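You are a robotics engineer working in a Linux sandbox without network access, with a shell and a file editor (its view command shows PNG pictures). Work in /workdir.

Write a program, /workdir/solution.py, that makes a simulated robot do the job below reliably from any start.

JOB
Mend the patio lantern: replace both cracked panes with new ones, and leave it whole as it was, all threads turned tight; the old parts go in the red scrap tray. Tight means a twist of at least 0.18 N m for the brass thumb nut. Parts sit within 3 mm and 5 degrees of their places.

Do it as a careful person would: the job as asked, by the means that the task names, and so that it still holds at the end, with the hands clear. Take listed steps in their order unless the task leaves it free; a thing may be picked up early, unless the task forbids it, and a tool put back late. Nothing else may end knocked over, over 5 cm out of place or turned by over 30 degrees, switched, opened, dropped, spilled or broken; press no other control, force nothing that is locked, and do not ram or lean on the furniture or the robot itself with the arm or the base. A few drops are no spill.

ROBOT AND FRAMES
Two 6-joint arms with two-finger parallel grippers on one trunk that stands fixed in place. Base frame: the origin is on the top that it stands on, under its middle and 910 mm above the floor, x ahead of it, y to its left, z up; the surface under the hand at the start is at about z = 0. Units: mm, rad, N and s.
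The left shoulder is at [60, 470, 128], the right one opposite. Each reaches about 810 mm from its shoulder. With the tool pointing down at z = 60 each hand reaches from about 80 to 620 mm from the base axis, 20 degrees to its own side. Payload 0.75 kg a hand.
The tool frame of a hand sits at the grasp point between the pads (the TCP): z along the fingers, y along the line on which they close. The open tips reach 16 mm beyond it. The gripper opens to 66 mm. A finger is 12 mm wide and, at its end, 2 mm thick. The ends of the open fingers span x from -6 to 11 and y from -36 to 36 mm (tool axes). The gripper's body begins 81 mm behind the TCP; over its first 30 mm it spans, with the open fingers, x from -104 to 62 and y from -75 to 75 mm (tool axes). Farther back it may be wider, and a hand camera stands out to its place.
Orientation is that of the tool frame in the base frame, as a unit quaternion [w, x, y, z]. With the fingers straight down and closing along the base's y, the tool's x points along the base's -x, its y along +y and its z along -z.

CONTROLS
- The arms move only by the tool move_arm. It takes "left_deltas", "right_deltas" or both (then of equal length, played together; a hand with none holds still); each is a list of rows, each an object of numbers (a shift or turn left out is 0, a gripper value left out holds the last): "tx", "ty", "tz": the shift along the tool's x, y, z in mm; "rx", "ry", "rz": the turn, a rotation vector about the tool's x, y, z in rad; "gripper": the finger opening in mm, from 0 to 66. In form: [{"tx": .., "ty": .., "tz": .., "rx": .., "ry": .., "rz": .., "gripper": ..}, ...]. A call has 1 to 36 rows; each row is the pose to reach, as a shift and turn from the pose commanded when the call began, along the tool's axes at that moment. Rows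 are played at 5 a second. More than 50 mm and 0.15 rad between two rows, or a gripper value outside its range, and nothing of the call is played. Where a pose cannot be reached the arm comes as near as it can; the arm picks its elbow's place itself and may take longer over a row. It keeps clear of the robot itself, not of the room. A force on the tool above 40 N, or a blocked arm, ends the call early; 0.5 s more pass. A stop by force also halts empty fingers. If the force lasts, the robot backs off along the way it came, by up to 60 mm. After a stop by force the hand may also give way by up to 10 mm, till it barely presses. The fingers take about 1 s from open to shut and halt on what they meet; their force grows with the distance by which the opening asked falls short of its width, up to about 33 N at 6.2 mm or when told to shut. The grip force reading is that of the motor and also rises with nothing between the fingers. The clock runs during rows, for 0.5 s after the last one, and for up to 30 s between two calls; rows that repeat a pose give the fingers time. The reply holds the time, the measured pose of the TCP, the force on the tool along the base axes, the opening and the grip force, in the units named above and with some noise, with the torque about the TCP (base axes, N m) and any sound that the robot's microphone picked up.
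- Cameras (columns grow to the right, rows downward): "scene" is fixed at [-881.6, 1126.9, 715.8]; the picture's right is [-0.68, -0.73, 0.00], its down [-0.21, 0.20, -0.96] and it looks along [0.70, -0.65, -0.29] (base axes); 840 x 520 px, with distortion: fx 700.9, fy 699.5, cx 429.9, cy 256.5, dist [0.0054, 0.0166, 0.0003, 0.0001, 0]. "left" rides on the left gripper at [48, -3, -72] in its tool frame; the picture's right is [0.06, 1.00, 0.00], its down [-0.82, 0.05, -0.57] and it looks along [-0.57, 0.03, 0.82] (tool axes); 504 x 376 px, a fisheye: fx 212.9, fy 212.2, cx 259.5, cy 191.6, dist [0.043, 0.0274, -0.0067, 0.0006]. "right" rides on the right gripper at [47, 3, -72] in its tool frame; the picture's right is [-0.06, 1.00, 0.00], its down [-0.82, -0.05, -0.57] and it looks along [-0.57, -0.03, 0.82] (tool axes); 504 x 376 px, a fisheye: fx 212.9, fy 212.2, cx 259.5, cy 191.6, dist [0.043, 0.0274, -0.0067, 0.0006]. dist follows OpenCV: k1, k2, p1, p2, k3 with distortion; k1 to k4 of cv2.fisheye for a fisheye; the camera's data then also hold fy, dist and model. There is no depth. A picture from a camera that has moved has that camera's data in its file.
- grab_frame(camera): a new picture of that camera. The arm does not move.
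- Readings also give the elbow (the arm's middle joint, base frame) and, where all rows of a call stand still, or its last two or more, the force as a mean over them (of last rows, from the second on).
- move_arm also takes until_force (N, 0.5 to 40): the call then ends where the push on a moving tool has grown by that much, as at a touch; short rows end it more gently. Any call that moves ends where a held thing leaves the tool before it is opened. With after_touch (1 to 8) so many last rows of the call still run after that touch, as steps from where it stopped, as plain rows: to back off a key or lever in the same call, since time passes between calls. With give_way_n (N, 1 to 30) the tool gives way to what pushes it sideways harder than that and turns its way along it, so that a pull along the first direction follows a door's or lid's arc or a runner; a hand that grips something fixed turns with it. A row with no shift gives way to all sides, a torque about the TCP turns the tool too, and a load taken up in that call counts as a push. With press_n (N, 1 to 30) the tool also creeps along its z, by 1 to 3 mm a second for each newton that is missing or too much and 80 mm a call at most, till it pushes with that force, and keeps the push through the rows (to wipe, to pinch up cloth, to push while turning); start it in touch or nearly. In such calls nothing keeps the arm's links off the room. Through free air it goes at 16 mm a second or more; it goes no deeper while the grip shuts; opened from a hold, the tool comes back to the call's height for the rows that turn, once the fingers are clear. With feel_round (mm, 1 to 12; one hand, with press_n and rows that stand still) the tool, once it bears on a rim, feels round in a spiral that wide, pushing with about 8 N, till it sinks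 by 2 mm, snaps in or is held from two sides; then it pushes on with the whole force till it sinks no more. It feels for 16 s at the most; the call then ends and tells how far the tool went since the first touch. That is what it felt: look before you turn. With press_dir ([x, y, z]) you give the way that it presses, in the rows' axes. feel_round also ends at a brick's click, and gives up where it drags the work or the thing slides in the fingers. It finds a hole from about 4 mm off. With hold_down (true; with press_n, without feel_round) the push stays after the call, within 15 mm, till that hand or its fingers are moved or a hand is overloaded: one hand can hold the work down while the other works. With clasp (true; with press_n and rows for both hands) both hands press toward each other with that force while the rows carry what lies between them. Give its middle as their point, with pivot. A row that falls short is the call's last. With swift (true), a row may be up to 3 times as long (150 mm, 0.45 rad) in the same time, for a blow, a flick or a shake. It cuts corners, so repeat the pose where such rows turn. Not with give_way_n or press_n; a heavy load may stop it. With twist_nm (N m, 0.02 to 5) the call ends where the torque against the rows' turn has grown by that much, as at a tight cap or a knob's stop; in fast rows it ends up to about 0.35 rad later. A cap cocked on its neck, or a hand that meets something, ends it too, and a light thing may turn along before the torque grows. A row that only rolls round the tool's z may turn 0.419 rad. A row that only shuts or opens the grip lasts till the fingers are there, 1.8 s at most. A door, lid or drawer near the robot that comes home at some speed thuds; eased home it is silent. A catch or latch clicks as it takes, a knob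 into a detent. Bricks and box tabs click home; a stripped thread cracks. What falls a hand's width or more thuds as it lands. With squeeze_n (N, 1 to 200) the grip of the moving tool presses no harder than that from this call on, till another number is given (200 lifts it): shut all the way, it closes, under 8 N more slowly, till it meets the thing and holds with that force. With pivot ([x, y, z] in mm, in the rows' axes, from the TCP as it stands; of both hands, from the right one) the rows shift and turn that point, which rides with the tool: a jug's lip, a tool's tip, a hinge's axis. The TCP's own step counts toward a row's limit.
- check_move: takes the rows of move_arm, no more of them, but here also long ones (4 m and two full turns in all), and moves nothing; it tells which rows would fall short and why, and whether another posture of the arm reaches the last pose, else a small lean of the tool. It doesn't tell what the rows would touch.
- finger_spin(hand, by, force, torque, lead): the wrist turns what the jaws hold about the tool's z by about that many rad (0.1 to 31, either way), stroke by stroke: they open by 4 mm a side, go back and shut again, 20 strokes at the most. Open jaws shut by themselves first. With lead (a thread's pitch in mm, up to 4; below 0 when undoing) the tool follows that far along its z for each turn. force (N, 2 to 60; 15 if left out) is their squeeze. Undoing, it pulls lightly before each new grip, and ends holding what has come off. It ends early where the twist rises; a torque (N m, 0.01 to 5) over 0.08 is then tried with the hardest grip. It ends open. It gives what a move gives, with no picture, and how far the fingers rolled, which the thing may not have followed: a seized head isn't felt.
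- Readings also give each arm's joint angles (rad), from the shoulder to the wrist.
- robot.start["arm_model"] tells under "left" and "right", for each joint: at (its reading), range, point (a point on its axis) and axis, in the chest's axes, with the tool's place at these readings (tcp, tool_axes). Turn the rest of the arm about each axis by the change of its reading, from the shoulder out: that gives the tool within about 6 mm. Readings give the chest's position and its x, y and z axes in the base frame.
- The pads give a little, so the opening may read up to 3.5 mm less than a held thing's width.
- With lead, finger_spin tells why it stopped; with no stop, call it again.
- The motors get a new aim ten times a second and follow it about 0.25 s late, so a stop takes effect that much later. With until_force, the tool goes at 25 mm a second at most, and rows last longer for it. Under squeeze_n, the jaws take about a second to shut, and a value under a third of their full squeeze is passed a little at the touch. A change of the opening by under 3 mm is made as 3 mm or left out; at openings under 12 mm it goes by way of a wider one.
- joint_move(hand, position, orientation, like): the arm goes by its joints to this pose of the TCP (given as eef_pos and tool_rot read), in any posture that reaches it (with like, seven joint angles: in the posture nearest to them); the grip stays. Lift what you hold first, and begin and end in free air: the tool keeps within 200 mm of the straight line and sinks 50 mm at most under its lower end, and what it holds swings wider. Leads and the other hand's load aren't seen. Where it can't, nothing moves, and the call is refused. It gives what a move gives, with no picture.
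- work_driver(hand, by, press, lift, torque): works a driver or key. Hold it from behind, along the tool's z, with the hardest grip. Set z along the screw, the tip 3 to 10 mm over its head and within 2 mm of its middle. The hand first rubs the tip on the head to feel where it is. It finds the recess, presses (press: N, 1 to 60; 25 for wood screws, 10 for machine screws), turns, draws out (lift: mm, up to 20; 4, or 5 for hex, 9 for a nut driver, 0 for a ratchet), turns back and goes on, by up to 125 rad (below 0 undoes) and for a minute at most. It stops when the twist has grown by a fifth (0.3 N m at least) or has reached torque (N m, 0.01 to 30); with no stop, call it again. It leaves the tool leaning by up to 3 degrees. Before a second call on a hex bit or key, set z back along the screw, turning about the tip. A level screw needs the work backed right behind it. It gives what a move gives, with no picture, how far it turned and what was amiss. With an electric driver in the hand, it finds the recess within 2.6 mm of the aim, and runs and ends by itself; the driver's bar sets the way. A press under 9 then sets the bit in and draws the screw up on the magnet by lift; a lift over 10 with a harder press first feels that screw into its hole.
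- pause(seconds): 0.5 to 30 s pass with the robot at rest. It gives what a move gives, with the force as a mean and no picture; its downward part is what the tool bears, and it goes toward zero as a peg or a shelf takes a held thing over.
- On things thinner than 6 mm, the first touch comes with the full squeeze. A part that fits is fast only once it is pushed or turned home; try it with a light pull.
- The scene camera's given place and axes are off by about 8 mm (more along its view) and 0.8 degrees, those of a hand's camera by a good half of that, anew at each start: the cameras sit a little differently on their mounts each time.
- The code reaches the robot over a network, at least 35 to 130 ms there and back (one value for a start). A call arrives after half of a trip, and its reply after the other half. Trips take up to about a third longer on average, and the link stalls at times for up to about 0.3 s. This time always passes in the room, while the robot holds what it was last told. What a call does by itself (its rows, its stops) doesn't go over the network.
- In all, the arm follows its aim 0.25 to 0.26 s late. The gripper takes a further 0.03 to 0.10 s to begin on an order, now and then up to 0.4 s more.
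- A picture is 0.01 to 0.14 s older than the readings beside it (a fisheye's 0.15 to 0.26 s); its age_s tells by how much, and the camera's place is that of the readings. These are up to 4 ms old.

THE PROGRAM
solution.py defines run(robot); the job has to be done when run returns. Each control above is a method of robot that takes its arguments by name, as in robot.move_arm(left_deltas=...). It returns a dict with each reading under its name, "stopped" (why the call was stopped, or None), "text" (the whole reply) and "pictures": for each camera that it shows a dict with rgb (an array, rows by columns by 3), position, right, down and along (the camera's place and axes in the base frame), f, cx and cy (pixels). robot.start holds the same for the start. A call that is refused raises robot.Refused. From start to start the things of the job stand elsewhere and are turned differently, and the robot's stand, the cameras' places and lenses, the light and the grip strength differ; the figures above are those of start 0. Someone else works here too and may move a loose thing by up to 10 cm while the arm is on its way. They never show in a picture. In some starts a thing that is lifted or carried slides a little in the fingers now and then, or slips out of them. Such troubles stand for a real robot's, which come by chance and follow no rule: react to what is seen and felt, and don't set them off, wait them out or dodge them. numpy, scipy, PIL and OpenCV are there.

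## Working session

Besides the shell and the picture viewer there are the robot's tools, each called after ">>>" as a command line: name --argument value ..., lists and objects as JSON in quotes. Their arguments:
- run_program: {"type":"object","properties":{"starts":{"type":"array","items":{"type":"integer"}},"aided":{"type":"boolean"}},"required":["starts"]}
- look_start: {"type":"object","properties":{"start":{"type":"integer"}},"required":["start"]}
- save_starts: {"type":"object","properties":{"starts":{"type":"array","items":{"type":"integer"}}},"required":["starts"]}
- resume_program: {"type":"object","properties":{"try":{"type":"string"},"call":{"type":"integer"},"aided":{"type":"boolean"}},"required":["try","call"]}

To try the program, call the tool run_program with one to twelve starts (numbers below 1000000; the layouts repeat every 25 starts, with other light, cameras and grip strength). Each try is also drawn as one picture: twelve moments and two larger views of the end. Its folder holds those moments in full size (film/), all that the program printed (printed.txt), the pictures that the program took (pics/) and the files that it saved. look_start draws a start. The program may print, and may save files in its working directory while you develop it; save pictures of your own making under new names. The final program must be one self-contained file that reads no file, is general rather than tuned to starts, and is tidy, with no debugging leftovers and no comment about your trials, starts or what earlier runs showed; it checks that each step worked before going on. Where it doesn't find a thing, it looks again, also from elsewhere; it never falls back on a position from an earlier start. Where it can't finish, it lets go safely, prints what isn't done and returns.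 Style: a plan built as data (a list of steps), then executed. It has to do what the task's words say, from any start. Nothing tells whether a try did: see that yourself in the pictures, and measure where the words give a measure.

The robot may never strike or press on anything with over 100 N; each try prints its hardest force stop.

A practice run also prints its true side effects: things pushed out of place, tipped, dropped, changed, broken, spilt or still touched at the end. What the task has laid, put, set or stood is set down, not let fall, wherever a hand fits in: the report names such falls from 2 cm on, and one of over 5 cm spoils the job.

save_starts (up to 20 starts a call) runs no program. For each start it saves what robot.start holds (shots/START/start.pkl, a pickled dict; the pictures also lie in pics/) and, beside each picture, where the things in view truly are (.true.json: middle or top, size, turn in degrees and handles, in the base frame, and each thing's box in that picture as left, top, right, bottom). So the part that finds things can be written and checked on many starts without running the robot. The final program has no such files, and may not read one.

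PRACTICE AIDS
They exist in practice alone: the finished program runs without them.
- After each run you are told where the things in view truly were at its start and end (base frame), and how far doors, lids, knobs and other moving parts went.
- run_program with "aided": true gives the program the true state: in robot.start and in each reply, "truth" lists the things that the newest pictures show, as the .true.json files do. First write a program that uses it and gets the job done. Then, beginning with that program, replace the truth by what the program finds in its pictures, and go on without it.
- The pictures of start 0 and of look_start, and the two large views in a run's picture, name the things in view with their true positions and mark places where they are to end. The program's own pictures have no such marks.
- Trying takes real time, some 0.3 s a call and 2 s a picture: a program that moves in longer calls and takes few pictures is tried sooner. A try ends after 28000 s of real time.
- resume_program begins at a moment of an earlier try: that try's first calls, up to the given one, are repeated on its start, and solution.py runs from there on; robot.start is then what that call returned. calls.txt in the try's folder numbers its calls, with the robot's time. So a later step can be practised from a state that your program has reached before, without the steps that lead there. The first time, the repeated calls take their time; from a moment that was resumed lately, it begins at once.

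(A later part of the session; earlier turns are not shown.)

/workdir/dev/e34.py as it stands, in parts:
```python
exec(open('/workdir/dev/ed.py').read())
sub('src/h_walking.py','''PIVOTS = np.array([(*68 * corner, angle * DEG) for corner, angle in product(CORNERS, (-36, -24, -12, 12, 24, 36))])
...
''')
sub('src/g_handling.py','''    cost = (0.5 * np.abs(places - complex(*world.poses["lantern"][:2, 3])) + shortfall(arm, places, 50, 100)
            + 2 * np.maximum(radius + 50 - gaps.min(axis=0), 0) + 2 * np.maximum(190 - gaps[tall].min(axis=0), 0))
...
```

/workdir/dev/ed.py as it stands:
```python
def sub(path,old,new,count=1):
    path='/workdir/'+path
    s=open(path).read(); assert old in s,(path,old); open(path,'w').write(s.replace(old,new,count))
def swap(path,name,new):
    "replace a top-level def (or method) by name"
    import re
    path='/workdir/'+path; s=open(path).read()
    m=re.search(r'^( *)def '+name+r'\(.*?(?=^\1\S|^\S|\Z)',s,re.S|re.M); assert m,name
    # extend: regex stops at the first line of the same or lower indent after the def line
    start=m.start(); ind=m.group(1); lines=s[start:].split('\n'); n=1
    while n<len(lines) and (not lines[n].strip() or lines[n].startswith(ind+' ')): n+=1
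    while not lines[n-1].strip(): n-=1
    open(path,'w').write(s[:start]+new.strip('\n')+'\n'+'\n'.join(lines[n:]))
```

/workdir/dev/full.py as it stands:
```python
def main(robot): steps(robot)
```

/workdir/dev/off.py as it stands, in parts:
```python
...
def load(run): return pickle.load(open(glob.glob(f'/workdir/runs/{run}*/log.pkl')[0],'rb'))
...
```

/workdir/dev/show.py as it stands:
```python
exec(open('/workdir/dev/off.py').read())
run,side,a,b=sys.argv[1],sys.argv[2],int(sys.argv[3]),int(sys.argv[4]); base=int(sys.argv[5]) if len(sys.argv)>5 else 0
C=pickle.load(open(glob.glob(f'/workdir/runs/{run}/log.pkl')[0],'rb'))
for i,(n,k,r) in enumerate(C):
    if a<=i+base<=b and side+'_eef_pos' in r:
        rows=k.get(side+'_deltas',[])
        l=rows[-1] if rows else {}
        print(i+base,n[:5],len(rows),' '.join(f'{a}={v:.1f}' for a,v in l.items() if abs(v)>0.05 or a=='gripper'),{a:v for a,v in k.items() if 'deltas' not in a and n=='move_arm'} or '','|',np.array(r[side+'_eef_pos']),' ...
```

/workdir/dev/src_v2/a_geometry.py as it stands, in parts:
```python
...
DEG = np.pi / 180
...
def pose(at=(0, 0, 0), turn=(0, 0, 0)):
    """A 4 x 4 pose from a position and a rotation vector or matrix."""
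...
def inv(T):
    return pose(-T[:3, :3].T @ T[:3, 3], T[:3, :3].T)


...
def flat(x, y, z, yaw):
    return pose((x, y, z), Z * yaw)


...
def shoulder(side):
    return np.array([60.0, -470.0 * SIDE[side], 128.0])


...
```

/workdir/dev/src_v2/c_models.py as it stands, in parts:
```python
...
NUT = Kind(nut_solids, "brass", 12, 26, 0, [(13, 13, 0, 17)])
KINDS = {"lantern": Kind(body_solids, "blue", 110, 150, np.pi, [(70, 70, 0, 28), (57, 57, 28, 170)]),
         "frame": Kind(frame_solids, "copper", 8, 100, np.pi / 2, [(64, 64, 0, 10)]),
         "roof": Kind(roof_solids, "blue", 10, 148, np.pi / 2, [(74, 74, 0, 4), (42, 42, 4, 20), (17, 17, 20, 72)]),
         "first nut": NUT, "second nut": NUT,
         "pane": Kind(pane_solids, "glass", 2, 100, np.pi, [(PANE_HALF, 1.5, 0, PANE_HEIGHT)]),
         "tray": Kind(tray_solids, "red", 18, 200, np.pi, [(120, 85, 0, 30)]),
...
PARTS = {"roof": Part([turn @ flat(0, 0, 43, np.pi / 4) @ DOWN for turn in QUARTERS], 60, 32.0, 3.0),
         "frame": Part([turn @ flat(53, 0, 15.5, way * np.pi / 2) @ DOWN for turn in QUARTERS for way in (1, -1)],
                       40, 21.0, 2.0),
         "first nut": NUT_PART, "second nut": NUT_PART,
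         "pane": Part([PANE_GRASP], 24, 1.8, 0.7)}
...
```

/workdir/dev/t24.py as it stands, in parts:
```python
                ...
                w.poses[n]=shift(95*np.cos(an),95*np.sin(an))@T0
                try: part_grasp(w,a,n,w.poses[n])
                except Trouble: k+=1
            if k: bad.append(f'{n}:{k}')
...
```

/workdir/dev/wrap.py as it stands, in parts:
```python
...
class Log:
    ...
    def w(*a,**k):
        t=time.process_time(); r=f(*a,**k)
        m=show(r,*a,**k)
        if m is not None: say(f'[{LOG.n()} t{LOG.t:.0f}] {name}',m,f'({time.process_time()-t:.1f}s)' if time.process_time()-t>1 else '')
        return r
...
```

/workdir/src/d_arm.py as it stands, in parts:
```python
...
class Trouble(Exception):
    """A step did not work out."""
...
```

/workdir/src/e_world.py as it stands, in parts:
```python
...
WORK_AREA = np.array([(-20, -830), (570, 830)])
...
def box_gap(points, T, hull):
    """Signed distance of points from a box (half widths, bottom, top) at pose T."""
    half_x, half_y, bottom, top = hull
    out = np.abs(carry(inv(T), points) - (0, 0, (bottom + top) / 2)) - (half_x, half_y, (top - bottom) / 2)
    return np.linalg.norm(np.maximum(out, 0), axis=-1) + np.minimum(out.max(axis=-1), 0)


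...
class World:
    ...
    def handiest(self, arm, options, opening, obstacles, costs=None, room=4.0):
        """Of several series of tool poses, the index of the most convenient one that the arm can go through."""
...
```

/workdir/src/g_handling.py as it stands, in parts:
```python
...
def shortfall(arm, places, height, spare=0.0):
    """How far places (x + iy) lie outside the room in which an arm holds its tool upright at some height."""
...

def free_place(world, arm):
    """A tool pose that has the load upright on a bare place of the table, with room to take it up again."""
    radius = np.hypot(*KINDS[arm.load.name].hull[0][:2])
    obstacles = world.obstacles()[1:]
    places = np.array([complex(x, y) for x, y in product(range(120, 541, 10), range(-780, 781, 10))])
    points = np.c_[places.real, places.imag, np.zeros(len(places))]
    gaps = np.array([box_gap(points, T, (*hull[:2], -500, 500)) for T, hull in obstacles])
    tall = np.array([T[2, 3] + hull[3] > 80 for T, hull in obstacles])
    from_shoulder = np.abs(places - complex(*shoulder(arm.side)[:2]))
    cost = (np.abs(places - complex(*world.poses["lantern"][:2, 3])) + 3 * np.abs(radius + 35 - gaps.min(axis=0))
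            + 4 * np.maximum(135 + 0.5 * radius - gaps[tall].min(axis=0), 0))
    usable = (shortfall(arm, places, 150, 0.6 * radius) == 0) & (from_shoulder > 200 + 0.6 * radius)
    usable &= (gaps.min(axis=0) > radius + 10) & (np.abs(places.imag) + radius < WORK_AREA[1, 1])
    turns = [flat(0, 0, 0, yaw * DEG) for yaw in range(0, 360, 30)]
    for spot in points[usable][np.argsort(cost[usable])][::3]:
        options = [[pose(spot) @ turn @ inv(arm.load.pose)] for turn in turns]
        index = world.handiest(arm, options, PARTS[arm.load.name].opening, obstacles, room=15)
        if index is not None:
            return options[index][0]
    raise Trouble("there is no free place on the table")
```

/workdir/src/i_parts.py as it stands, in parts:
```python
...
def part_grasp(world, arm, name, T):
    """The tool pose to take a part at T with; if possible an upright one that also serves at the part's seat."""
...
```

```bash
cd /workdir; cat > dev/e35.py <<'E'
exec(open('/workdir/dev/ed.py').read())
swap('src/g_handling.py','free_place','''
def bare_places(world, arm, name, obstacles):
    """Places on the table for a part, best first: near the lantern, and with room to take it up again."""
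    radius = np.hypot(*KINDS[name].hull[0][:2])
    places = np.array([complex(x, y) for x, y in product(range(120, 541, 10), range(-780, 781, 10))])
    points = np.c_[places.real, places.imag, np.zeros(len(places))]
    gaps = np.array([box_gap(points, T, (*hull[:2], -500, 500)) for T, hull in obstacles])
    room, headroom = gaps.min(axis=0), gaps[[T[2, 3] + hull[3] > 80 for T, hull in obstacles]].min(axis=0)
    from_shoulder = np.abs(places - complex(*shoulder(arm.side)[:2]))
    cost = (0.5 * np.abs(places - complex(*world.poses["lantern"][:2, 3])) + 2 * shortfall(arm, places, 50, 100)
            + 2 * np.maximum(radius + 35 - room, 0) + 4 * np.maximum(160 - headroom, 0))
    usable = (shortfall(arm, places, 150, 0.6 * radius) == 0) & (from_shoulder > 200 + 0.6 * radius)
    usable &= (room > radius + 10) & (np.abs(places.imag) + radius < WORK_AREA[1, 1])
    return points[usable][np.argsort(cost[usable])]


def free_place(world, arm):
    """A tool pose that has the load upright on the table; a nut leaves the best places to roof and frame."""
    name, obstacles = arm.load.name, world.obstacles()[1:]
    for large in ("roof", "frame"):
        if KINDS[name] is NUT and large in world.mounted:
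            spots = bare_places(world, arm, large, obstacles)
            obstacles += [(pose(spot), (85, 85, 0, 20)) for spot in spots[:1]]
    for spot in bare_places(world, arm, name, obstacles)[::3]:
        options = [[flat(*spot, yaw * DEG) @ inv(arm.load.pose)] for yaw in range(0, 360, 30)]
        index = world.handiest(arm, options, PARTS[name].opening, obstacles, room=15)
        if index is not None:
            return options[index][0]
    raise Trouble("there is no free place on the table")
''')
sub('dev/t24.py',"""                try: part_grasp(w,a,n,w.poses[n])
""","""                if min(box_gap(w.poses[n][:3,3]+Z,T_,h) for T_,h in w.obstacles((n,))[1:])<KINDS[n].hull[0][0]+10: continue
                try: part_grasp(w,a,n,w.poses[n])
""")
E
python3 dev/e35.py
(timeout 570 python3 dev/t24.py 0 0 > dev/o1.txt 2>&1 &  timeout 570 sh -c 'for i in 1 2 3; do python3 dev/t24.py $i 30; done' > dev/o2.txt 2>&1; wait); cat dev/o1.txt; echo; cat dev/o2.txt
```

```text
0 l 2 2 2 [216.  65.] [300. 590.] [380. 590.] [380. 440.] [410. 130.] [420. 280.] 1101 [] 2
1 r 3 3 2 [254. -49.] [ 420. -200.] [ 260. -700.] [ 370. -350.] [ 310. -550.] [ 420. -110.] 1101 [] 3
2 r 1 1 1 [245. -85.] [ 430. -200.] [ 420. -270.] [ 360. -450.] [ 290. -640.] [ 420. -100.] 1101 [] 3
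3 l 0 0 0 [299. 124.] [380. 500.] [330. 540.] [420. 270.] [380. 670.] [220. 730.] 1110 [] 5
4 r 2 1 1 [320. -80.] [ 430. -270.] [ 370. -290.] [ 330. -440.] [ 290. -650.] [ 210. -760.] 1101 [] 3
5 r 4 4 4 [251. -38.] [ 420. -250.] [ 430. -180.] [ 360. -400.] [ 300. -600.] [ 210. -740.] 1101 [] 18
6 r 1 1 1 [ 214. -103.] [ 300. -620.] [ 380. -620.] [ 390. -250.] [ 370. -450.] [ 250. -710.] 1101 [] 3
7 l 3 3 3 [233. 185.] [360. 680.] [420. 370.] [380. 530.] [420. 150.] [260. 700.] 1111 [] 3
8 r 0 0 0 [ 202. -149.] [ 400. -290.] [ 410. -350.] [ 310. -690.] [ 410. -140.] [ 310. -250.] 1110 [] 14
9 r 2 2 2 [285. -88.] [ 430. -210.] [ 280. -700.] [ 360. -350.] [ 310. -550.] [ 380. -710.] 1101 ['first nut:1'] 3
10 r 3 3 2 [256. -51.] [ 410. -230.] [ 430. -170.] [ 370. -380.] [ 300. -570.] [ 260. -720.] 1101 [] 4
11 l 2 2 2 [174. 159.] [380.  40.] [400. 100.] [400. 240.] [370. 550.] [270. 690.] 1111 [] 2
12 r 1 1 1 [230. -78.] [ 300. -570.] [ 380. -570.] [ 380. -420.] [ 410. -180.] [ 280. -670.] 1111 [] 2
13 r 1 1 1 [191. -59.] [ 420. -130.] [ 260. -780.] [ 330. -430.] [ 290. -640.] [ 380. -760.] 1101 [] 3
14 l 2 2 2 [219.  74.] [300. 570.] [380. 570.] [380. 420.] [410. 170.] [280. 670.] 1101 [] 2
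15 l 0 0 0 [287. 113.] [390. 410.] [380. 470.] [300. 610.] [440. 250.] [300. 770.] 1110 [] 5
16 r 1 1 1 [196. -65.] [ 300. -570.] [ 380. -570.] [ 390. -210.] [ 340. -410.] [ 280. -670.] 1101 [] 2
17 r 2 2 2 [223. -73.] [ 300. -610.] [ 380. -610.] [ 380. -460.] [ 410. -170.] [ 420. -310.] 1101 [] 2
18 l 2 2 2 [192. 264.] [410. 340.] [240. 720.] [390. 150.] [380. 640.] [330. 780.] 1111 [] 3
19 r 2 2 2 [220. -78.] [ 300. -560.] [ 380. -560.] [ 390. -400.] [ 410. -180.] [ 290. -660.] 1101 [] 3
20 r 2 2 3 [ 228. -101.] [ 420. -170.] [ 280. -670.] [ 380. -320.] [ 310. -520.] [ 380. -680.] 1101 [] 3
21 l 1 1 1 [242.  83.] [300. 590.] [380. 590.] [390. 440.] [410. 180.] [270. 680.] 1101 [] 2
22 r 1 1 1 [243. -87.] [ 300. -600.] [ 380. -600.] [ 380. -450.] [ 400. -230.] [ 270. -690.] 1101 [] 2
23 r 3 3 3 [262. -62.] [ 420. -190.] [ 270. -690.] [ 380. -340.] [ 310. -530.] [ 370. -690.] 1101 [] 5
24 r 1 1 1 [227. -94.] [ 300. -610.] [ 380. -610.] [ 380. -460.] [ 410. -180.] [ 260. -700.] 1101 [] 3

15 [array([390., 440.]), array([400., 380.]), array([300., 620.])] TROUBLE there is no free place on the table {2, 3} {'block': '(225.5,-96.0,0.0 yaw 70.1 tilt 0.0)', 'tray': '(282.7,356.7,0.0 yaw 98.5 tilt 0.0)', 'lantern': '(282.7,90.4,0.0 yaw -101.4 tilt 0.0)'}
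8 r 1 1 1 [ 240. -170.] [ 380. -620.] [ 380. -700.] [ 230. -720.] [ 430. -240.] [390. -70.] 0110 [] 15
1 r 5 6 6 [ 340. -133.] [ 340. -730.] [ 250. -720.] [ 370. -370.] [ 300. -560.] [ 380. -670.] 1101 [] 7
8 r 0 0 0 [ 206. -162.] [ 400. -300.] [ 210. -740.] [ 410. -160.] [ 380. -640.] [ 310. -770.] 0110 [] 16
```

```bash
cd /workdir; cat > dev/e36.py <<'E'
exec(open('/workdir/dev/ed.py').read())
sub('src/g_handling.py','''    usable &= (room > radius + 10) & (np.abs(places.imag) + radius < WORK_AREA[1, 1])''','''    usable &= (room > 0.7 * radius + 15) & (np.abs(places.imag) + radius < WORK_AREA[1, 1])''')
E
python3 dev/e36.py; timeout 500 python3 dev/t24.py 1 30; sh dev/mk.sh dev/full.py; python3 -m pyflakes solution.py 2>/dev/null | head
```

```text
(no output)
```

>>> run_program --starts '[1,3,4,7,15,18,0,2]' --aided true

```text
start 1: the program ran to its end; ended at 385 s after 146 calls; force stops 0; side effects: lantern roof is still touched; picture: runs/027_start1/film.png
truly, at the start (base frame, mm): patio lantern middle [159.0, -4.0, 85.0], turned 84.0 degrees; lantern pane middle [227.0, -209.0, 65.0], turned 88.0 degrees; lantern pane middle [174.0, -207.0, 65.0], turned 88.0 degrees; lantern pane middle [110.0, 1.0, 85.0], turned 84.0 degrees; lantern pane middle [154.0, -53.0, 85.0], turned 174.0 degrees; lantern frame middle [159.0, -4.0, 148.0], turned 84.0 degrees; lantern roof middle [159.0, -4.0, 189.0], turned 84.0 degrees; brass thumb nut middle [206.0, -61.0, 165.0], turned 84.0 degrees; brass thumb nut middle [112.0, 54.0, 165.0], turned 84.0 degrees; cracked pane middle [209.0, -9.0, 85.0], turned 84.0 degrees; cracked pane middle [164.0, 46.0, 85.0], turned 174.0 degrees; scrap tray top [235.0, 238.0, 4.0], turned 100.0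 degrees; pane block middle [201.0, -208.0, 17.0], turned 88.0 degrees; red scrap tray middle [235.0, 238.0, 15.0], turned 100.0 degrees
truly, at the end (base frame, mm): patio lantern middle [172.0, 1.0, 89.0], turned 74.0 degrees; lantern pane middle [227.0, -209.0, 65.0], turned 88.0 degrees; lantern pane middle [174.0, -207.0, 65.0], turned 88.0 degrees; lantern pane middle [124.0, 16.0, 87.0], turned 74.0 degrees; lantern pane middle [158.0, -47.0, 87.0], turned 163.0 degrees; lantern frame middle [169.0, 0.0, 152.0], turned 74.0 degrees; lantern roof middle [168.0, -1.0, 193.0], turned 74.0 degrees; brass thumb nut middle [204.0, -66.0, 170.0], turned 74.0 degrees; brass thumb nut middle [133.0, 65.0, 170.0], turned 74.0 degrees; cracked pane middle [220.0, -13.0, 91.0], turned 74.0 degrees; cracked pane middle [186.0, 49.0, 91.0], turned 163.0 degrees; scrap tray top [235.0, 238.0, 4.0], turned 100.0 degrees; pane block middle [201.0, -208.0, 17.0], turned 88.0 degrees; red scrap tray middle [235.0, 238.0, 15.0], turned 100.0 degrees; leaflet middle [-183.0, -132.0, 133.0], turned 87.0 degrees
[96] walk the lantern within reach: the left arm was stopped on its way
[107] walk the lantern within reach: the left arm was stopped on its way
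[119] walk the lantern within reach: the left arm was stopped on its way
[130] walk the lantern within reach: the left arm was stopped on its way
[146] walk the lantern within reach: the left arm was stopped on its way
[146] GAVE UP at 2

start 3: the program ran to its end; ended at 1672 s after 877 calls; force stops 0; side effects: none; picture: runs/027_start3/film.png
truly, at the start (base frame, mm): patio lantern middle [299.0, 124.0, 85.0], turned 56.0 degrees; lantern pane middle [204.0, -126.0, 65.0], turned 63.0 degrees; lantern pane middle [157.0, -102.0, 65.0], turned 63.0 degrees; lantern pane middle [257.0, 153.0, 85.0], turned 56.0 degrees; lantern pane middle [270.0, 83.0, 85.0], turned 146.0 degrees; lantern frame middle [299.0, 124.0, 148.0], turned 56.0 degrees; lantern roof middle [299.0, 124.0, 189.0], turned 56.0 degrees; brass thumb nut middle [312.0, 51.0, 165.0], turned 56.0 degrees; brass thumb nut middle [285.0, 197.0, 165.0], turned 56.0 degrees; cracked pane middle [340.0, 96.0, 85.0], turned 56.0 degrees; cracked pane middle [327.0, 166.0, 85.0], turned 146.0 degrees; scrap tray top [258.0, 392.0, 4.0], turned 54.0 degrees; red scrap tray middle [258.0, 392.0, 15.0], turned 54.0 degrees
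truly, at the end (base frame, mm): patio lantern middle [298.0, 125.0, 85.0], turned 56.0 degrees; lantern pane middle [327.0, 165.0, 85.0], turned 146.0 degrees; lantern pane middle [340.0, 96.0, 85.0], turned 56.0 degrees; lantern pane middle [257.0, 153.0, 85.0], turned 56.0 degrees; lantern pane middle [270.0, 84.0, 85.0], turned 146.0 degrees; lantern frame middle [299.0, 124.0, 148.0], turned 56.0 degrees; lantern roof middle [299.0, 124.0, 189.0], turned 56.0 degrees; brass thumb nut middle [312.0, 52.0, 165.0], turned 42.0 degrees; brass thumb nut middle [285.0, 198.0, 165.0], turned 87.0 degrees; cracked pane middle [244.0, 363.0, 6.0], turned 153.0 degrees; cracked pane middle [275.0, 416.0, 8.0], turned 148.0 degrees; scrap tray top [258.0, 392.0, 4.0], turned 54.0 degrees; red scrap tray middle [258.0, 392.0, 15.0], turned 54.0 degrees
[617] put back the roof: the roof doesn't go on the studs

start 4: the program ran to its end; ended at 1613 s after 845 calls; force stops 0; side effects: none; picture: runs/027_start4/film.png
truly, at the start (base frame, mm): patio lantern middle [358.0, -36.0, 85.0], turned 115.0 degrees; lantern pane middle [239.0, -245.0, 65.0], turned 90.0 degrees; lantern pane middle [186.0, -244.0, 65.0], turned 90.0 degrees; lantern pane middle [313.0, -58.0, 85.0], turned 115.0 degrees; lantern pane middle [379.0, -82.0, 85.0], turned -155.0 degrees; lantern frame middle [358.0, -36.0, 148.0], turned 115.0 degrees; lantern roof middle [358.0, -36.0, 189.0], turned 115.0 degrees; brass thumb nut middle [428.0, -62.0, 165.0], turned 115.0 degrees; brass thumb nut middle [288.0, -11.0, 165.0], turned 115.0 degrees; cracked pane middle [403.0, -15.0, 85.0], turned 115.0 degrees; cracked pane middle [337.0, 9.0, 85.0], turned -155.0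 degrees; scrap tray top [177.0, 232.0, 4.0], turned 92.0 degrees; pane block middle [213.0, -245.0, 17.0], turned 90.0 degrees; red scrap tray middle [177.0, 232.0, 15.0], turned 92.0 degrees
truly, at the end (base frame, mm): patio lantern middle [363.0, -45.0, 85.0], turned 109.0 degrees; lantern pane middle [347.0, 2.0, 85.0], turned 19.0 degrees; lantern pane middle [411.0, -28.0, 85.0], turned 109.0 degrees; lantern pane middle [316.0, -61.0, 85.0], turned 109.0 degrees; lantern pane middle [380.0, -92.0, 85.0], turned -161.0 degrees; lantern frame middle [364.0, -45.0, 148.0], turned 109.0 degrees; lantern roof middle [364.0, -45.0, 189.0], turned 109.0 degrees; brass thumb nut middle [430.0, -78.0, 165.0], turned 40.0 degrees; brass thumb nut middle [297.0, -13.0, 165.0], turned 106.0 degrees; cracked pane middle [175.0, 266.0, 6.0], turned -173.0 degrees; cracked pane middle [185.0, 209.0, 8.0], turned 148.0 degrees; scrap tray top [177.0, 232.0, 4.0], turned 92.0 degrees; pane block middle [214.0, -244.0, 17.0], turned 89.0 degrees; red scrap tray middle [177.0, 232.0, 15.0], turned 92.0 degrees

start 7: the program ran to its end; ended at 1624 s after 851 calls; force stops 0; side effects: none; picture: runs/027_start7/film.png
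truly, at the start (base frame, mm): patio lantern middle [76.0, 163.0, 85.0], turned -59.0 degrees; lantern pane middle [231.0, 350.0, 65.0], turned -71.0 degrees; lantern pane middle [282.0, 367.0, 65.0], turned -71.0 degrees; lantern pane middle [118.0, 189.0, 85.0], turned -59.0 degrees; lantern pane middle [49.0, 206.0, 85.0], turned 31.0 degrees; lantern frame middle [76.0, 163.0, 148.0], turned -59.0 degrees; lantern roof middle [76.0, 163.0, 189.0], turned -59.0 degrees; brass thumb nut middle [3.0, 180.0, 165.0], turned -59.0 degrees; brass thumb nut middle [148.0, 146.0, 165.0], turned -59.0 degrees; cracked pane middle [102.0, 120.0, 85.0], turned 31.0 degrees; scrap tray top [223.0, -149.0, 4.0], turned -90.0 degrees; pane block middle [257.0, 359.0, 17.0], turned -71.0 degrees
truly, at the end (base frame, mm): patio lantern middle [91.0, 170.0, 85.0], turned -63.0 degrees; lantern pane middle [113.0, 125.0, 85.0], turned -153.0 degrees; lantern pane middle [136.0, 193.0, 85.0], turned -63.0 degrees; lantern pane middle [68.0, 214.0, 85.0], turned 27.0 degrees; lantern frame middle [92.0, 169.0, 148.0], turned -63.0 degrees; lantern roof middle [92.0, 169.0, 189.0], turned -63.0 degrees; brass thumb nut middle [21.0, 192.0, 165.0], turned -30.0 degrees; brass thumb nut middle [162.0, 147.0, 165.0], turned -159.0 degrees; cracked pane middle [227.0, -175.0, 6.0], turned -20.0 degrees; cracked pane middle [225.0, -184.0, 9.0], turned 147.0 degrees; scrap tray top [223.0, -146.0, 4.0], turned -90.0 degrees; pane block middle [255.0, 359.0, 17.0], turned -71.0 degrees

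start 15: the program ran to its end; ended at 1937 s after 1011 calls; force stops 0; side effects: none; picture: runs/027_start15/film.png
truly, at the start (base frame, mm): patio lantern middle [287.0, 113.0, 85.0], turned 91.0 degrees; lantern pane middle [239.0, -107.0, 65.0], turned 110.0 degrees; lantern pane middle [189.0, -125.0, 65.0], turned 110.0 degrees; lantern pane middle [237.0, 112.0, 85.0], turned 91.0 degrees; lantern pane middle [288.0, 63.0, 85.0], turned -179.0 degrees; lantern frame middle [287.0, 113.0, 148.0], turned 91.0 degrees; lantern roof middle [287.0, 113.0, 189.0], turned 91.0 degrees; brass thumb nut middle [341.0, 62.0, 165.0], turned 91.0 degrees; brass thumb nut middle [233.0, 164.0, 165.0], turned 91.0 degrees; cracked pane middle [337.0, 115.0, 85.0], turned 91.0 degrees; cracked pane middle [286.0, 163.0, 85.0], turned -179.0 degrees; scrap tray top [256.0, 338.0, 4.0], turned 82.0 degrees; red scrap tray middle [256.0, 338.0, 15.0], turned 82.0 degrees
truly, at the end (base frame, mm): patio lantern middle [290.0, 102.0, 85.0], turned 95.0 degrees; lantern pane middle [286.0, 152.0, 85.0], turned -175.0 degrees; lantern pane middle [340.0, 106.0, 85.0], turned -85.0 degrees; lantern pane middle [240.0, 98.0, 85.0], turned 95.0 degrees; lantern pane middle [295.0, 52.0, 85.0], turned -175.0 degrees; lantern frame middle [290.0, 103.0, 148.0], turned 95.0 degrees; lantern roof middle [290.0, 103.0, 189.0], turned 95.0 degrees; brass thumb nut middle [346.0, 54.0, 165.0], turned 42.0 degrees; brass thumb nut middle [233.0, 150.0, 165.0], turned 26.0 degrees; cracked pane middle [255.0, 306.0, 6.0], turned -35.0 degrees; cracked pane middle [247.0, 295.0, 9.0], turned -30.0 degrees; scrap tray top [256.0, 338.0, 4.0], turned 82.0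 degrees; red scrap tray middle [256.0, 338.0, 15.0], turned 82.0 degrees

start 18: the program ran to its end; ended at 1490 s after 806 calls; force stops 0; side effects: none; picture: runs/027_start18/film.png
truly, at the start (base frame, mm): patio lantern middle [75.0, 234.0, 85.0], turned -138.0 degrees; lantern pane middle [223.0, 462.0, 64.0], turned -88.0 degrees; lantern pane middle [281.0, 465.0, 65.0], turned -88.0 degrees; lantern pane middle [109.0, 197.0, 85.0], turned -138.0 degrees; lantern pane middle [113.0, 268.0, 85.0], turned -48.0 degrees; lantern frame middle [75.0, 234.0, 148.0], turned -138.0 degrees; lantern roof middle [75.0, 234.0, 189.0], turned -138.0 degrees; brass thumb nut middle [79.0, 309.0, 165.0], turned -138.0 degrees; brass thumb nut middle [72.0, 160.0, 165.0], turned -138.0 degrees; cracked pane middle [42.0, 272.0, 85.0], turned -138.0 degrees; scrap tray top [204.0, -67.0, 4.0], turned -92.0 degrees; pane block middle [253.0, 464.0, 17.0], turned -88.0 degrees
truly, at the end (base frame, mm): patio lantern middle [86.0, 242.0, 85.0], turned -142.0 degrees; lantern pane middle [56.0, 282.0, 85.0], turned -142.0 degrees; lantern pane middle [117.0, 203.0, 85.0], turned -142.0 degrees; lantern pane middle [125.0, 272.0, 85.0], turned -52.0 degrees; lantern frame middle [87.0, 242.0, 148.0], turned -142.0 degrees; lantern roof middle [87.0, 243.0, 189.0], turned -142.0 degrees; brass thumb nut middle [95.0, 315.0, 165.0], turned -152.0 degrees; brass thumb nut middle [77.0, 168.0, 165.0], turned -130.0 degrees; cracked pane middle [209.0, -86.0, 6.0], turned -20.0 degrees; cracked pane middle [205.0, -96.0, 9.0], turned -20.0 degrees; scrap tray top [204.0, -66.0, 4.0], turned -92.0 degrees; pane block middle [255.0, 464.0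, 17.0], turned -88.0 degrees

start 0: the program ran to its end; ended at 1647 s after 841 calls; force stops 0; side effects: none; picture: runs/027_start0/film.png
truly, at the start (base frame, mm): patio lantern middle [167.0, 38.0, 85.0], turned -136.0 degrees; lantern pane middle [243.0, 254.0, 65.0], turned -89.0 degrees; lantern pane middle [296.0, 255.0, 65.0], turned -89.0 degrees; lantern pane middle [202.0, 2.0, 85.0], turned -136.0 degrees; lantern pane middle [203.0, 73.0, 85.0], turned -46.0 degrees; lantern frame middle [167.0, 38.0, 148.0], turned -136.0 degrees; lantern roof middle [167.0, 38.0, 189.0], turned -136.0 degrees; brass thumb nut middle [168.0, 112.0, 165.0], turned -136.0 degrees; brass thumb nut middle [166.0, -36.0, 165.0], turned -136.0 degrees; cracked pane middle [132.0, 74.0, 85.0], turned -136.0 degrees; scrap tray top [267.0, -231.0, 4.0], turned -76.0 degrees; pane block middle [269.0, 254.0, 17.0], turned -89.0 degrees; red scrap tray middle [267.0, -231.0, 15.0], turned -76.0 degrees; leaflet middle [685.0, 174.0, 133.0], turned -82.0 degrees
truly, at the end (base frame, mm): patio lantern middle [174.0, 43.0, 85.0], turned -139.0 degrees; lantern pane middle [141.0, 80.0, 85.0], turned 41.0 degrees; lantern pane middle [137.0, 9.0, 85.0], turned -49.0 degrees; lantern pane middle [207.0, 5.0, 85.0], turned -139.0 degrees; lantern pane middle [211.0, 75.0, 85.0], turned -49.0 degrees; lantern frame middle [174.0, 43.0, 148.0], turned -139.0 degrees; lantern roof middle [175.0, 42.0, 189.0], turned -139.0 degrees; brass thumb nut middle [178.0, 117.0, 165.0], turned -143.0 degrees; brass thumb nut middle [169.0, -32.0, 165.0], turned -142.0 degrees; cracked pane middle [281.0, -257.0, 6.0], turned -159.0 degrees; cracked pane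 middle [272.0, -198.0, 8.0], turned -97.0 degrees; scrap tray top [267.0, -231.0, 4.0], turned -76.0 degrees; pane block middle [271.0, 254.0, 17.0], turned -89.0 degrees; red scrap tray middle [267.0, -231.0, 15.0], turned -76.0 degrees

start 2: the program ran to its end; ended at 1659 s after 909 calls; force stops 0; side effects: none; picture: runs/027_start2/film.png
truly, at the start (base frame, mm): patio lantern middle [219.0, -54.0, 85.0], turned -19.0 degrees; lantern pane middle [298.0, -253.0, 65.0], turned 87.0 degrees; lantern pane middle [245.0, -250.0, 65.0], turned 87.0 degrees; lantern pane middle [235.0, -6.0, 85.0], turned -19.0 degrees; lantern pane middle [172.0, -38.0, 85.0], turned 71.0 degrees; lantern frame middle [219.0, -54.0, 148.0], turned -19.0 degrees; lantern roof middle [219.0, -54.0, 189.0], turned -19.0 degrees; brass thumb nut middle [153.0, -86.0, 165.0], turned -19.0 degrees; brass thumb nut middle [286.0, -21.0, 165.0], turned -19.0 degrees; cracked pane middle [203.0, -101.0, 85.0], turned -19.0 degrees; cracked pane middle [267.0, -70.0, 85.0], turned 71.0 degrees; scrap tray top [257.0, 259.0, 4.0], turned 79.0 degrees; pane block middle [272.0, -252.0, 17.0], turned 87.0 degrees; red scrap tray middle [257.0, 259.0, 15.0], turned 79.0 degrees
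truly, at the end (base frame, mm): patio lantern middle [225.0, -49.0, 85.0], turned -21.0 degrees; lantern pane middle [271.0, -66.0, 85.0], turned 69.0 degrees; lantern pane middle [206.0, -95.0, 85.0], turned -21.0 degrees; lantern pane middle [243.0, -1.0, 85.0], turned -21.0 degrees; lantern pane middle [178.0, -31.0, 85.0], turned 69.0 degrees; lantern frame middle [225.0, -49.0, 148.0], turned -21.0 degrees; lantern roof middle [224.0, -49.0, 189.0], turned -21.0 degrees; brass thumb nut middle [157.0, -79.0, 165.0], turned 8.0 degrees; brass thumb nut middle [292.0, -18.0, 165.0], turned -67.0 degrees; cracked pane middle [256.0, 233.0, 6.0], turned -31.0 degrees; cracked pane middle [252.0, 221.0, 9.0], turned 137.0 degrees; scrap tray top [257.0, 259.0, 4.0], turned 79.0 degrees; pane block middle [271.0, -252.0, 17.0], turned 86.0 degrees; red scrap tray middle [257.0, 259.0, 15.0], turned 79.0 degrees
```

```bash
cd /workdir; sed -n '/STEP 2 /,$p' runs/027_start1/out.txt | cut -c1-330 | head -16; python3 dev/show.py 027_start1 left 88 100 | cut -c1-170; sed -n '/STEP 12 /,/STEP 13 /p' runs/027_start3/out.txt | cut -c1-170
```

```text
=== STEP 2 call 73 t 162: walk the lantern within reach
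[74 t186] plan_walk [(-1, -1, -12), (-1, 1, -24), (-1, -1, -36), (-1, 1, -12)] 
[74 t186] plan_walk [(-1, -1, -12), (-1, 1, -24), (-1, -1, -36), (-1, 1, -12)] 
[74 t186] plan_walk [(-1, -1, -12), (-1, 1, -24), (-1, -1, -36), (-1, 1, -12)] 
[77 t197] recognise left lantern (157.5,-4.5,1.3 yaw 84.4 tilt 0.2) q 0.92 n 212 <patio lantern [159.0, -4.0, 85.0] 84.0 0> 
[79 t203] approach left lantern at (157.1,-4.1,193.3 yaw -155.6 tilt 10.0) err [-0.06 -0.47  0.08  0.14 -0.1   0.05] q [-1.3   0.42  1.1  -0.17  1.57  1.38] 
[89 t221] recognise left lantern (176.5,2.3,1.1 yaw 72.7 tilt 0.3) q 0.94 n 210 <patio lantern [177.0, 3.0, 85.0] 73.0 0> 
[89 t221] pivot [-68. -68.  -0.] -12 -> (175.6,2.7,1.1 yaw 72.7 tilt 0.0) 
[89 t221] plan_walk [(-1, 1, -18), (-1, -1, -41), (-1, 1, -18)] 
[92 t225] recognise left lantern (175.7,1.9,1.1 yaw 72.7 tilt 0.3) q 0.93 n 213 <patio lantern [177.0, 3.0, 85.0] 73.0 0> 
[94 t230] approach left lantern at (175.2,2.6,193.1 yaw -152.3 tilt 10.0) err [ 0.15  0.38 -0.98 -0.3  -0.03  0.08] q [-1.26  0.41  1.12 -0.16  1.55  1.36] 
   # 96 move_arm ["left hand out of reach, approached as far as the arm can: row 8 (row 8: the arm would meet the robot's body; short by 4.0 mm and 0.0 rad)"]
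!!! [96] walk the lantern within reach: the left arm was stopped on its way
[101 t251] plan_walk [(-1, 1, -12), (-1, -1, -36), (-1, -1, -36), (1, -1, -36), (-1, -1, -24)] (1.2s)
[101 t251] plan_walk [(-1, 1, -12), (-1, -1, -36), (-1, -1, -36), (1, -1, -36), (-1, -1, -24)] (1.0s)
[101 t251] plan_walk [(-1, 1, -12), (-1, -1, -36), (-1, -1, -36), (1, -1, -36), (-1, -1, -24)] 
88 pause 0   | [176.5   1.8 259.2] F [0.4 0.5 0.3] Tz 0.03 o 60.2 0.0
90 move_ 7 tx=0.2 ty=2.7 tz=4.1 rz=-0.3 gripper=60.0  | [176.7  -1.1 251.8] F [-0.3  0.1 -0.5] Tz 0.02 o 60.2 0.2
91 pause 0   | [176.6  -1.1 251.9] F [-0.3 -0.7 -1.2] Tz 0.01 o 60.2 0.0
93 move_ 15 tx=10.0 ty=-0.8 tz=59.1  | [176.6  -1.3 191.7] F [ 0.5  1.4 -0.9] Tz 0.03 o 60.2 0.2
94 move_ 4   | [175.9  -1.5 193.9] F [ 0.4  1.4 -0.9] Tz 0.03 o 60.2 0.0
95 move_ 2 gripper=0.0 {'squeeze_n': 200} | [175.8  -1.1 194. ] F [ 0.2  3.3 -0.8] Tz 0.06 o 33.2 32.2
96 move_ 8 tx=-36.0 ty=-4.9 tz=3.9  | [167.3  -6.4 198.3] F [ 8.2 12.9 -4.9] Tz -0.08 o 33.2 31.3
97 joint 0   | [173.8  -4.  195.2] F [  1.2   5.1 -11.8] Tz 0.05 o 33.3 32.0
98 move_ 2 gripper=47.3 {'squeeze_n': 200} | [168.5  -5.4 195.7] F [-0.6  2.4 -2.7] Tz 0.04 o 47.3 0.0
99 move_ 16 tx=-3.6 ty=0.5 tz=-42.2  | [168.6  -4.7 241. ] F [ 0.4  0.  -0.8] Tz -0.01 o 47.3 0.1
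100 move_ 15 tx=-4.7 ty=-0.3 tz=-44.9  | [167.9  -4.2 285.9] F [-0.7  3.2 -3. ] Tz -0.02 o 47.3 0.0
=== STEP 12 call 537 t 1033: put back the roof
[540 t1040] recognise left lantern (300.5,122.6,0.6 yaw 54.8 tilt 0.2) q 0.91 n 345 <patio lantern [299.0, 124.0, 85.0] 56.0 0> 
[547 t1056] recognise left roof (381.1,679.9,-1.1 yaw 149.6 tilt 0.2) q 1.00 n 192 <lantern roof [372.0, 680.0, 36.0] 150.0 0> 
[554 t1068] approach left roof at (381.1,679.9,44.0 yaw 14.6 tilt 0.0) err [-1.19 -1.42 -0.18 -0.   -0.19  0.28] q [ 0.6   0.24  1.89 -0.05  1.04  0.26] 
[555 t1070] seize left roof F [1.3 0.9 1.9] o 33.3 
[563 t1089] measure_load True roof in hand [   1.13    0.07   45.45   -0.06    0.34 -135.39] 
[576 t1106] descend False z 167.1 miss [-0.09 -2.25  3.6 ] bear 6.0 F [ 2.2 -3.1  7.8] o 33.3 
[577 t1111] jiggle 22 -> [299.33 118.79 170.72] bear -1.2 
[579 t1113] descend False z 167.1 miss [ 0.62 -0.51  3.82] bear 5.9 F [-3.6  6.5  2.4] o 33.3 
[581 t1126] jiggle 53 -> [300.48 113.46 170.69] bear 2.4 
[588 t1133] descend False z 167.1 miss [ 0.25 -0.38  3.43] bear 7.7 F [ 1.5 -1.3  8.6] o 33.3 
[592 t1138] measure_load True roof in hand [   1.34    0.22   45.36   -0.49    0.22 -135.42] 
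[606 t1156] descend False z 167.1 miss [ 0.13 -2.38  3.46] bear 6.2 F [ 3.4 -4.3  8.8] o 33.3 
[607 t1161] jiggle 22 -> [300.07 120.04 170.63] bear 0.2 
[609 t1163] descend False z 167.1 miss [ 0.49 -1.73  3.52] bear 7.9 F [-4.9  7.9  3.6] o 33.3 
[611 t1176] jiggle 53 -> [300.96 113.97 170.71] bear 3.1 
[616 t1180] descend False z 167.1 miss [ 0.52 -1.77  3.52] bear 9.3 F [ 2.6 -4.4 11.7] o 33.3 
!!! [617] put back the roof: the roof doesn't go on the studs
[625 t1202] measure_load True roof in hand [   1.77    0.18   45.2    -1.26    0.44 -135.41] 
[628 t1207] descend True z 59.2 miss [ 3.24 -1.89 -1.12] bear -1.4 F [ 0.2  0.2 -1.4] o 33.3 
[638 t1217] descend False z 35.2 miss [ 3.28 -1.71  8.88] bear 5.1 F [-0.4  2.7  5.1] o 33.3 
[638 t1217] touch_down -1.1 at (383.2,678.3,-1.1 yaw 149.4 tilt 0.1) 
[643 t1224] recognise left roof (383.5,678.0,-1.1 yaw 149.3 tilt 0.3) q 1.00 n 193 <lantern roof [375.0, 679.0, 36.0] 150.0 0> 
[650 t1240] recognise left lantern (300.1,122.3,0.7 yaw 54.9 tilt 0.3) q 0.93 n 343 <patio lantern [299.0, 124.0, 85.0] 56.0 0> 
[657 t1255] recognise left roof (383.6,678.2,-1.2 yaw 149.4 tilt 0.2) q 1.00 n 190 <lantern roof [375.0, 679.0, 36.0] 150.0 0> 
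[664 t1268] approach left roof at (383.6,678.2,44.0 yaw 14.4 tilt 0.0) err [-0.56 -1.11 -0.29 -0.14  0.   -0.03] q [ 0.59  0.24  1.89 -0.05  1.04  0.25] 
[665 t1269] seize left roof F [-2.4 -2.2 -0.3] o 33.3 
[673 t1288] measure_load True roof in hand [   1.88    0.08   45.55   -0.24    0.44 -135.21] 
[686 t1305] descend False z 167.2 miss [ 0.3  -1.72  3.35] bear 5.1 F [ 2.5 -4.8  7.6] o 33.3 
[687 t1310] jiggle 22 -> [299.57 120.01 170.54] bear 5.8 
[689 t1322] jiggle 53 -> [300.33 121.93 169.43] bear -1.3 
[692 t1326] descend True z 167.2 miss [ 0.21 -0.4  -0.25] bear 0.4 F [ 1.1 -0.8  1. ] o 33.3 
[698 t1332] descend True z 156.7 miss [ 0.38 -0.55 -0.35] bear 0.4 F [ 1.5 -1.5  1.3] o 33.3 
[702 t1336] descend False z 149.7 miss [ 0.29 -0.39  4.7 ] bear 6.3 F [ 1.1 -0.1  6.6] o 33.3 
=== STEP 13 call 705 t 1342: put back the first nut
```

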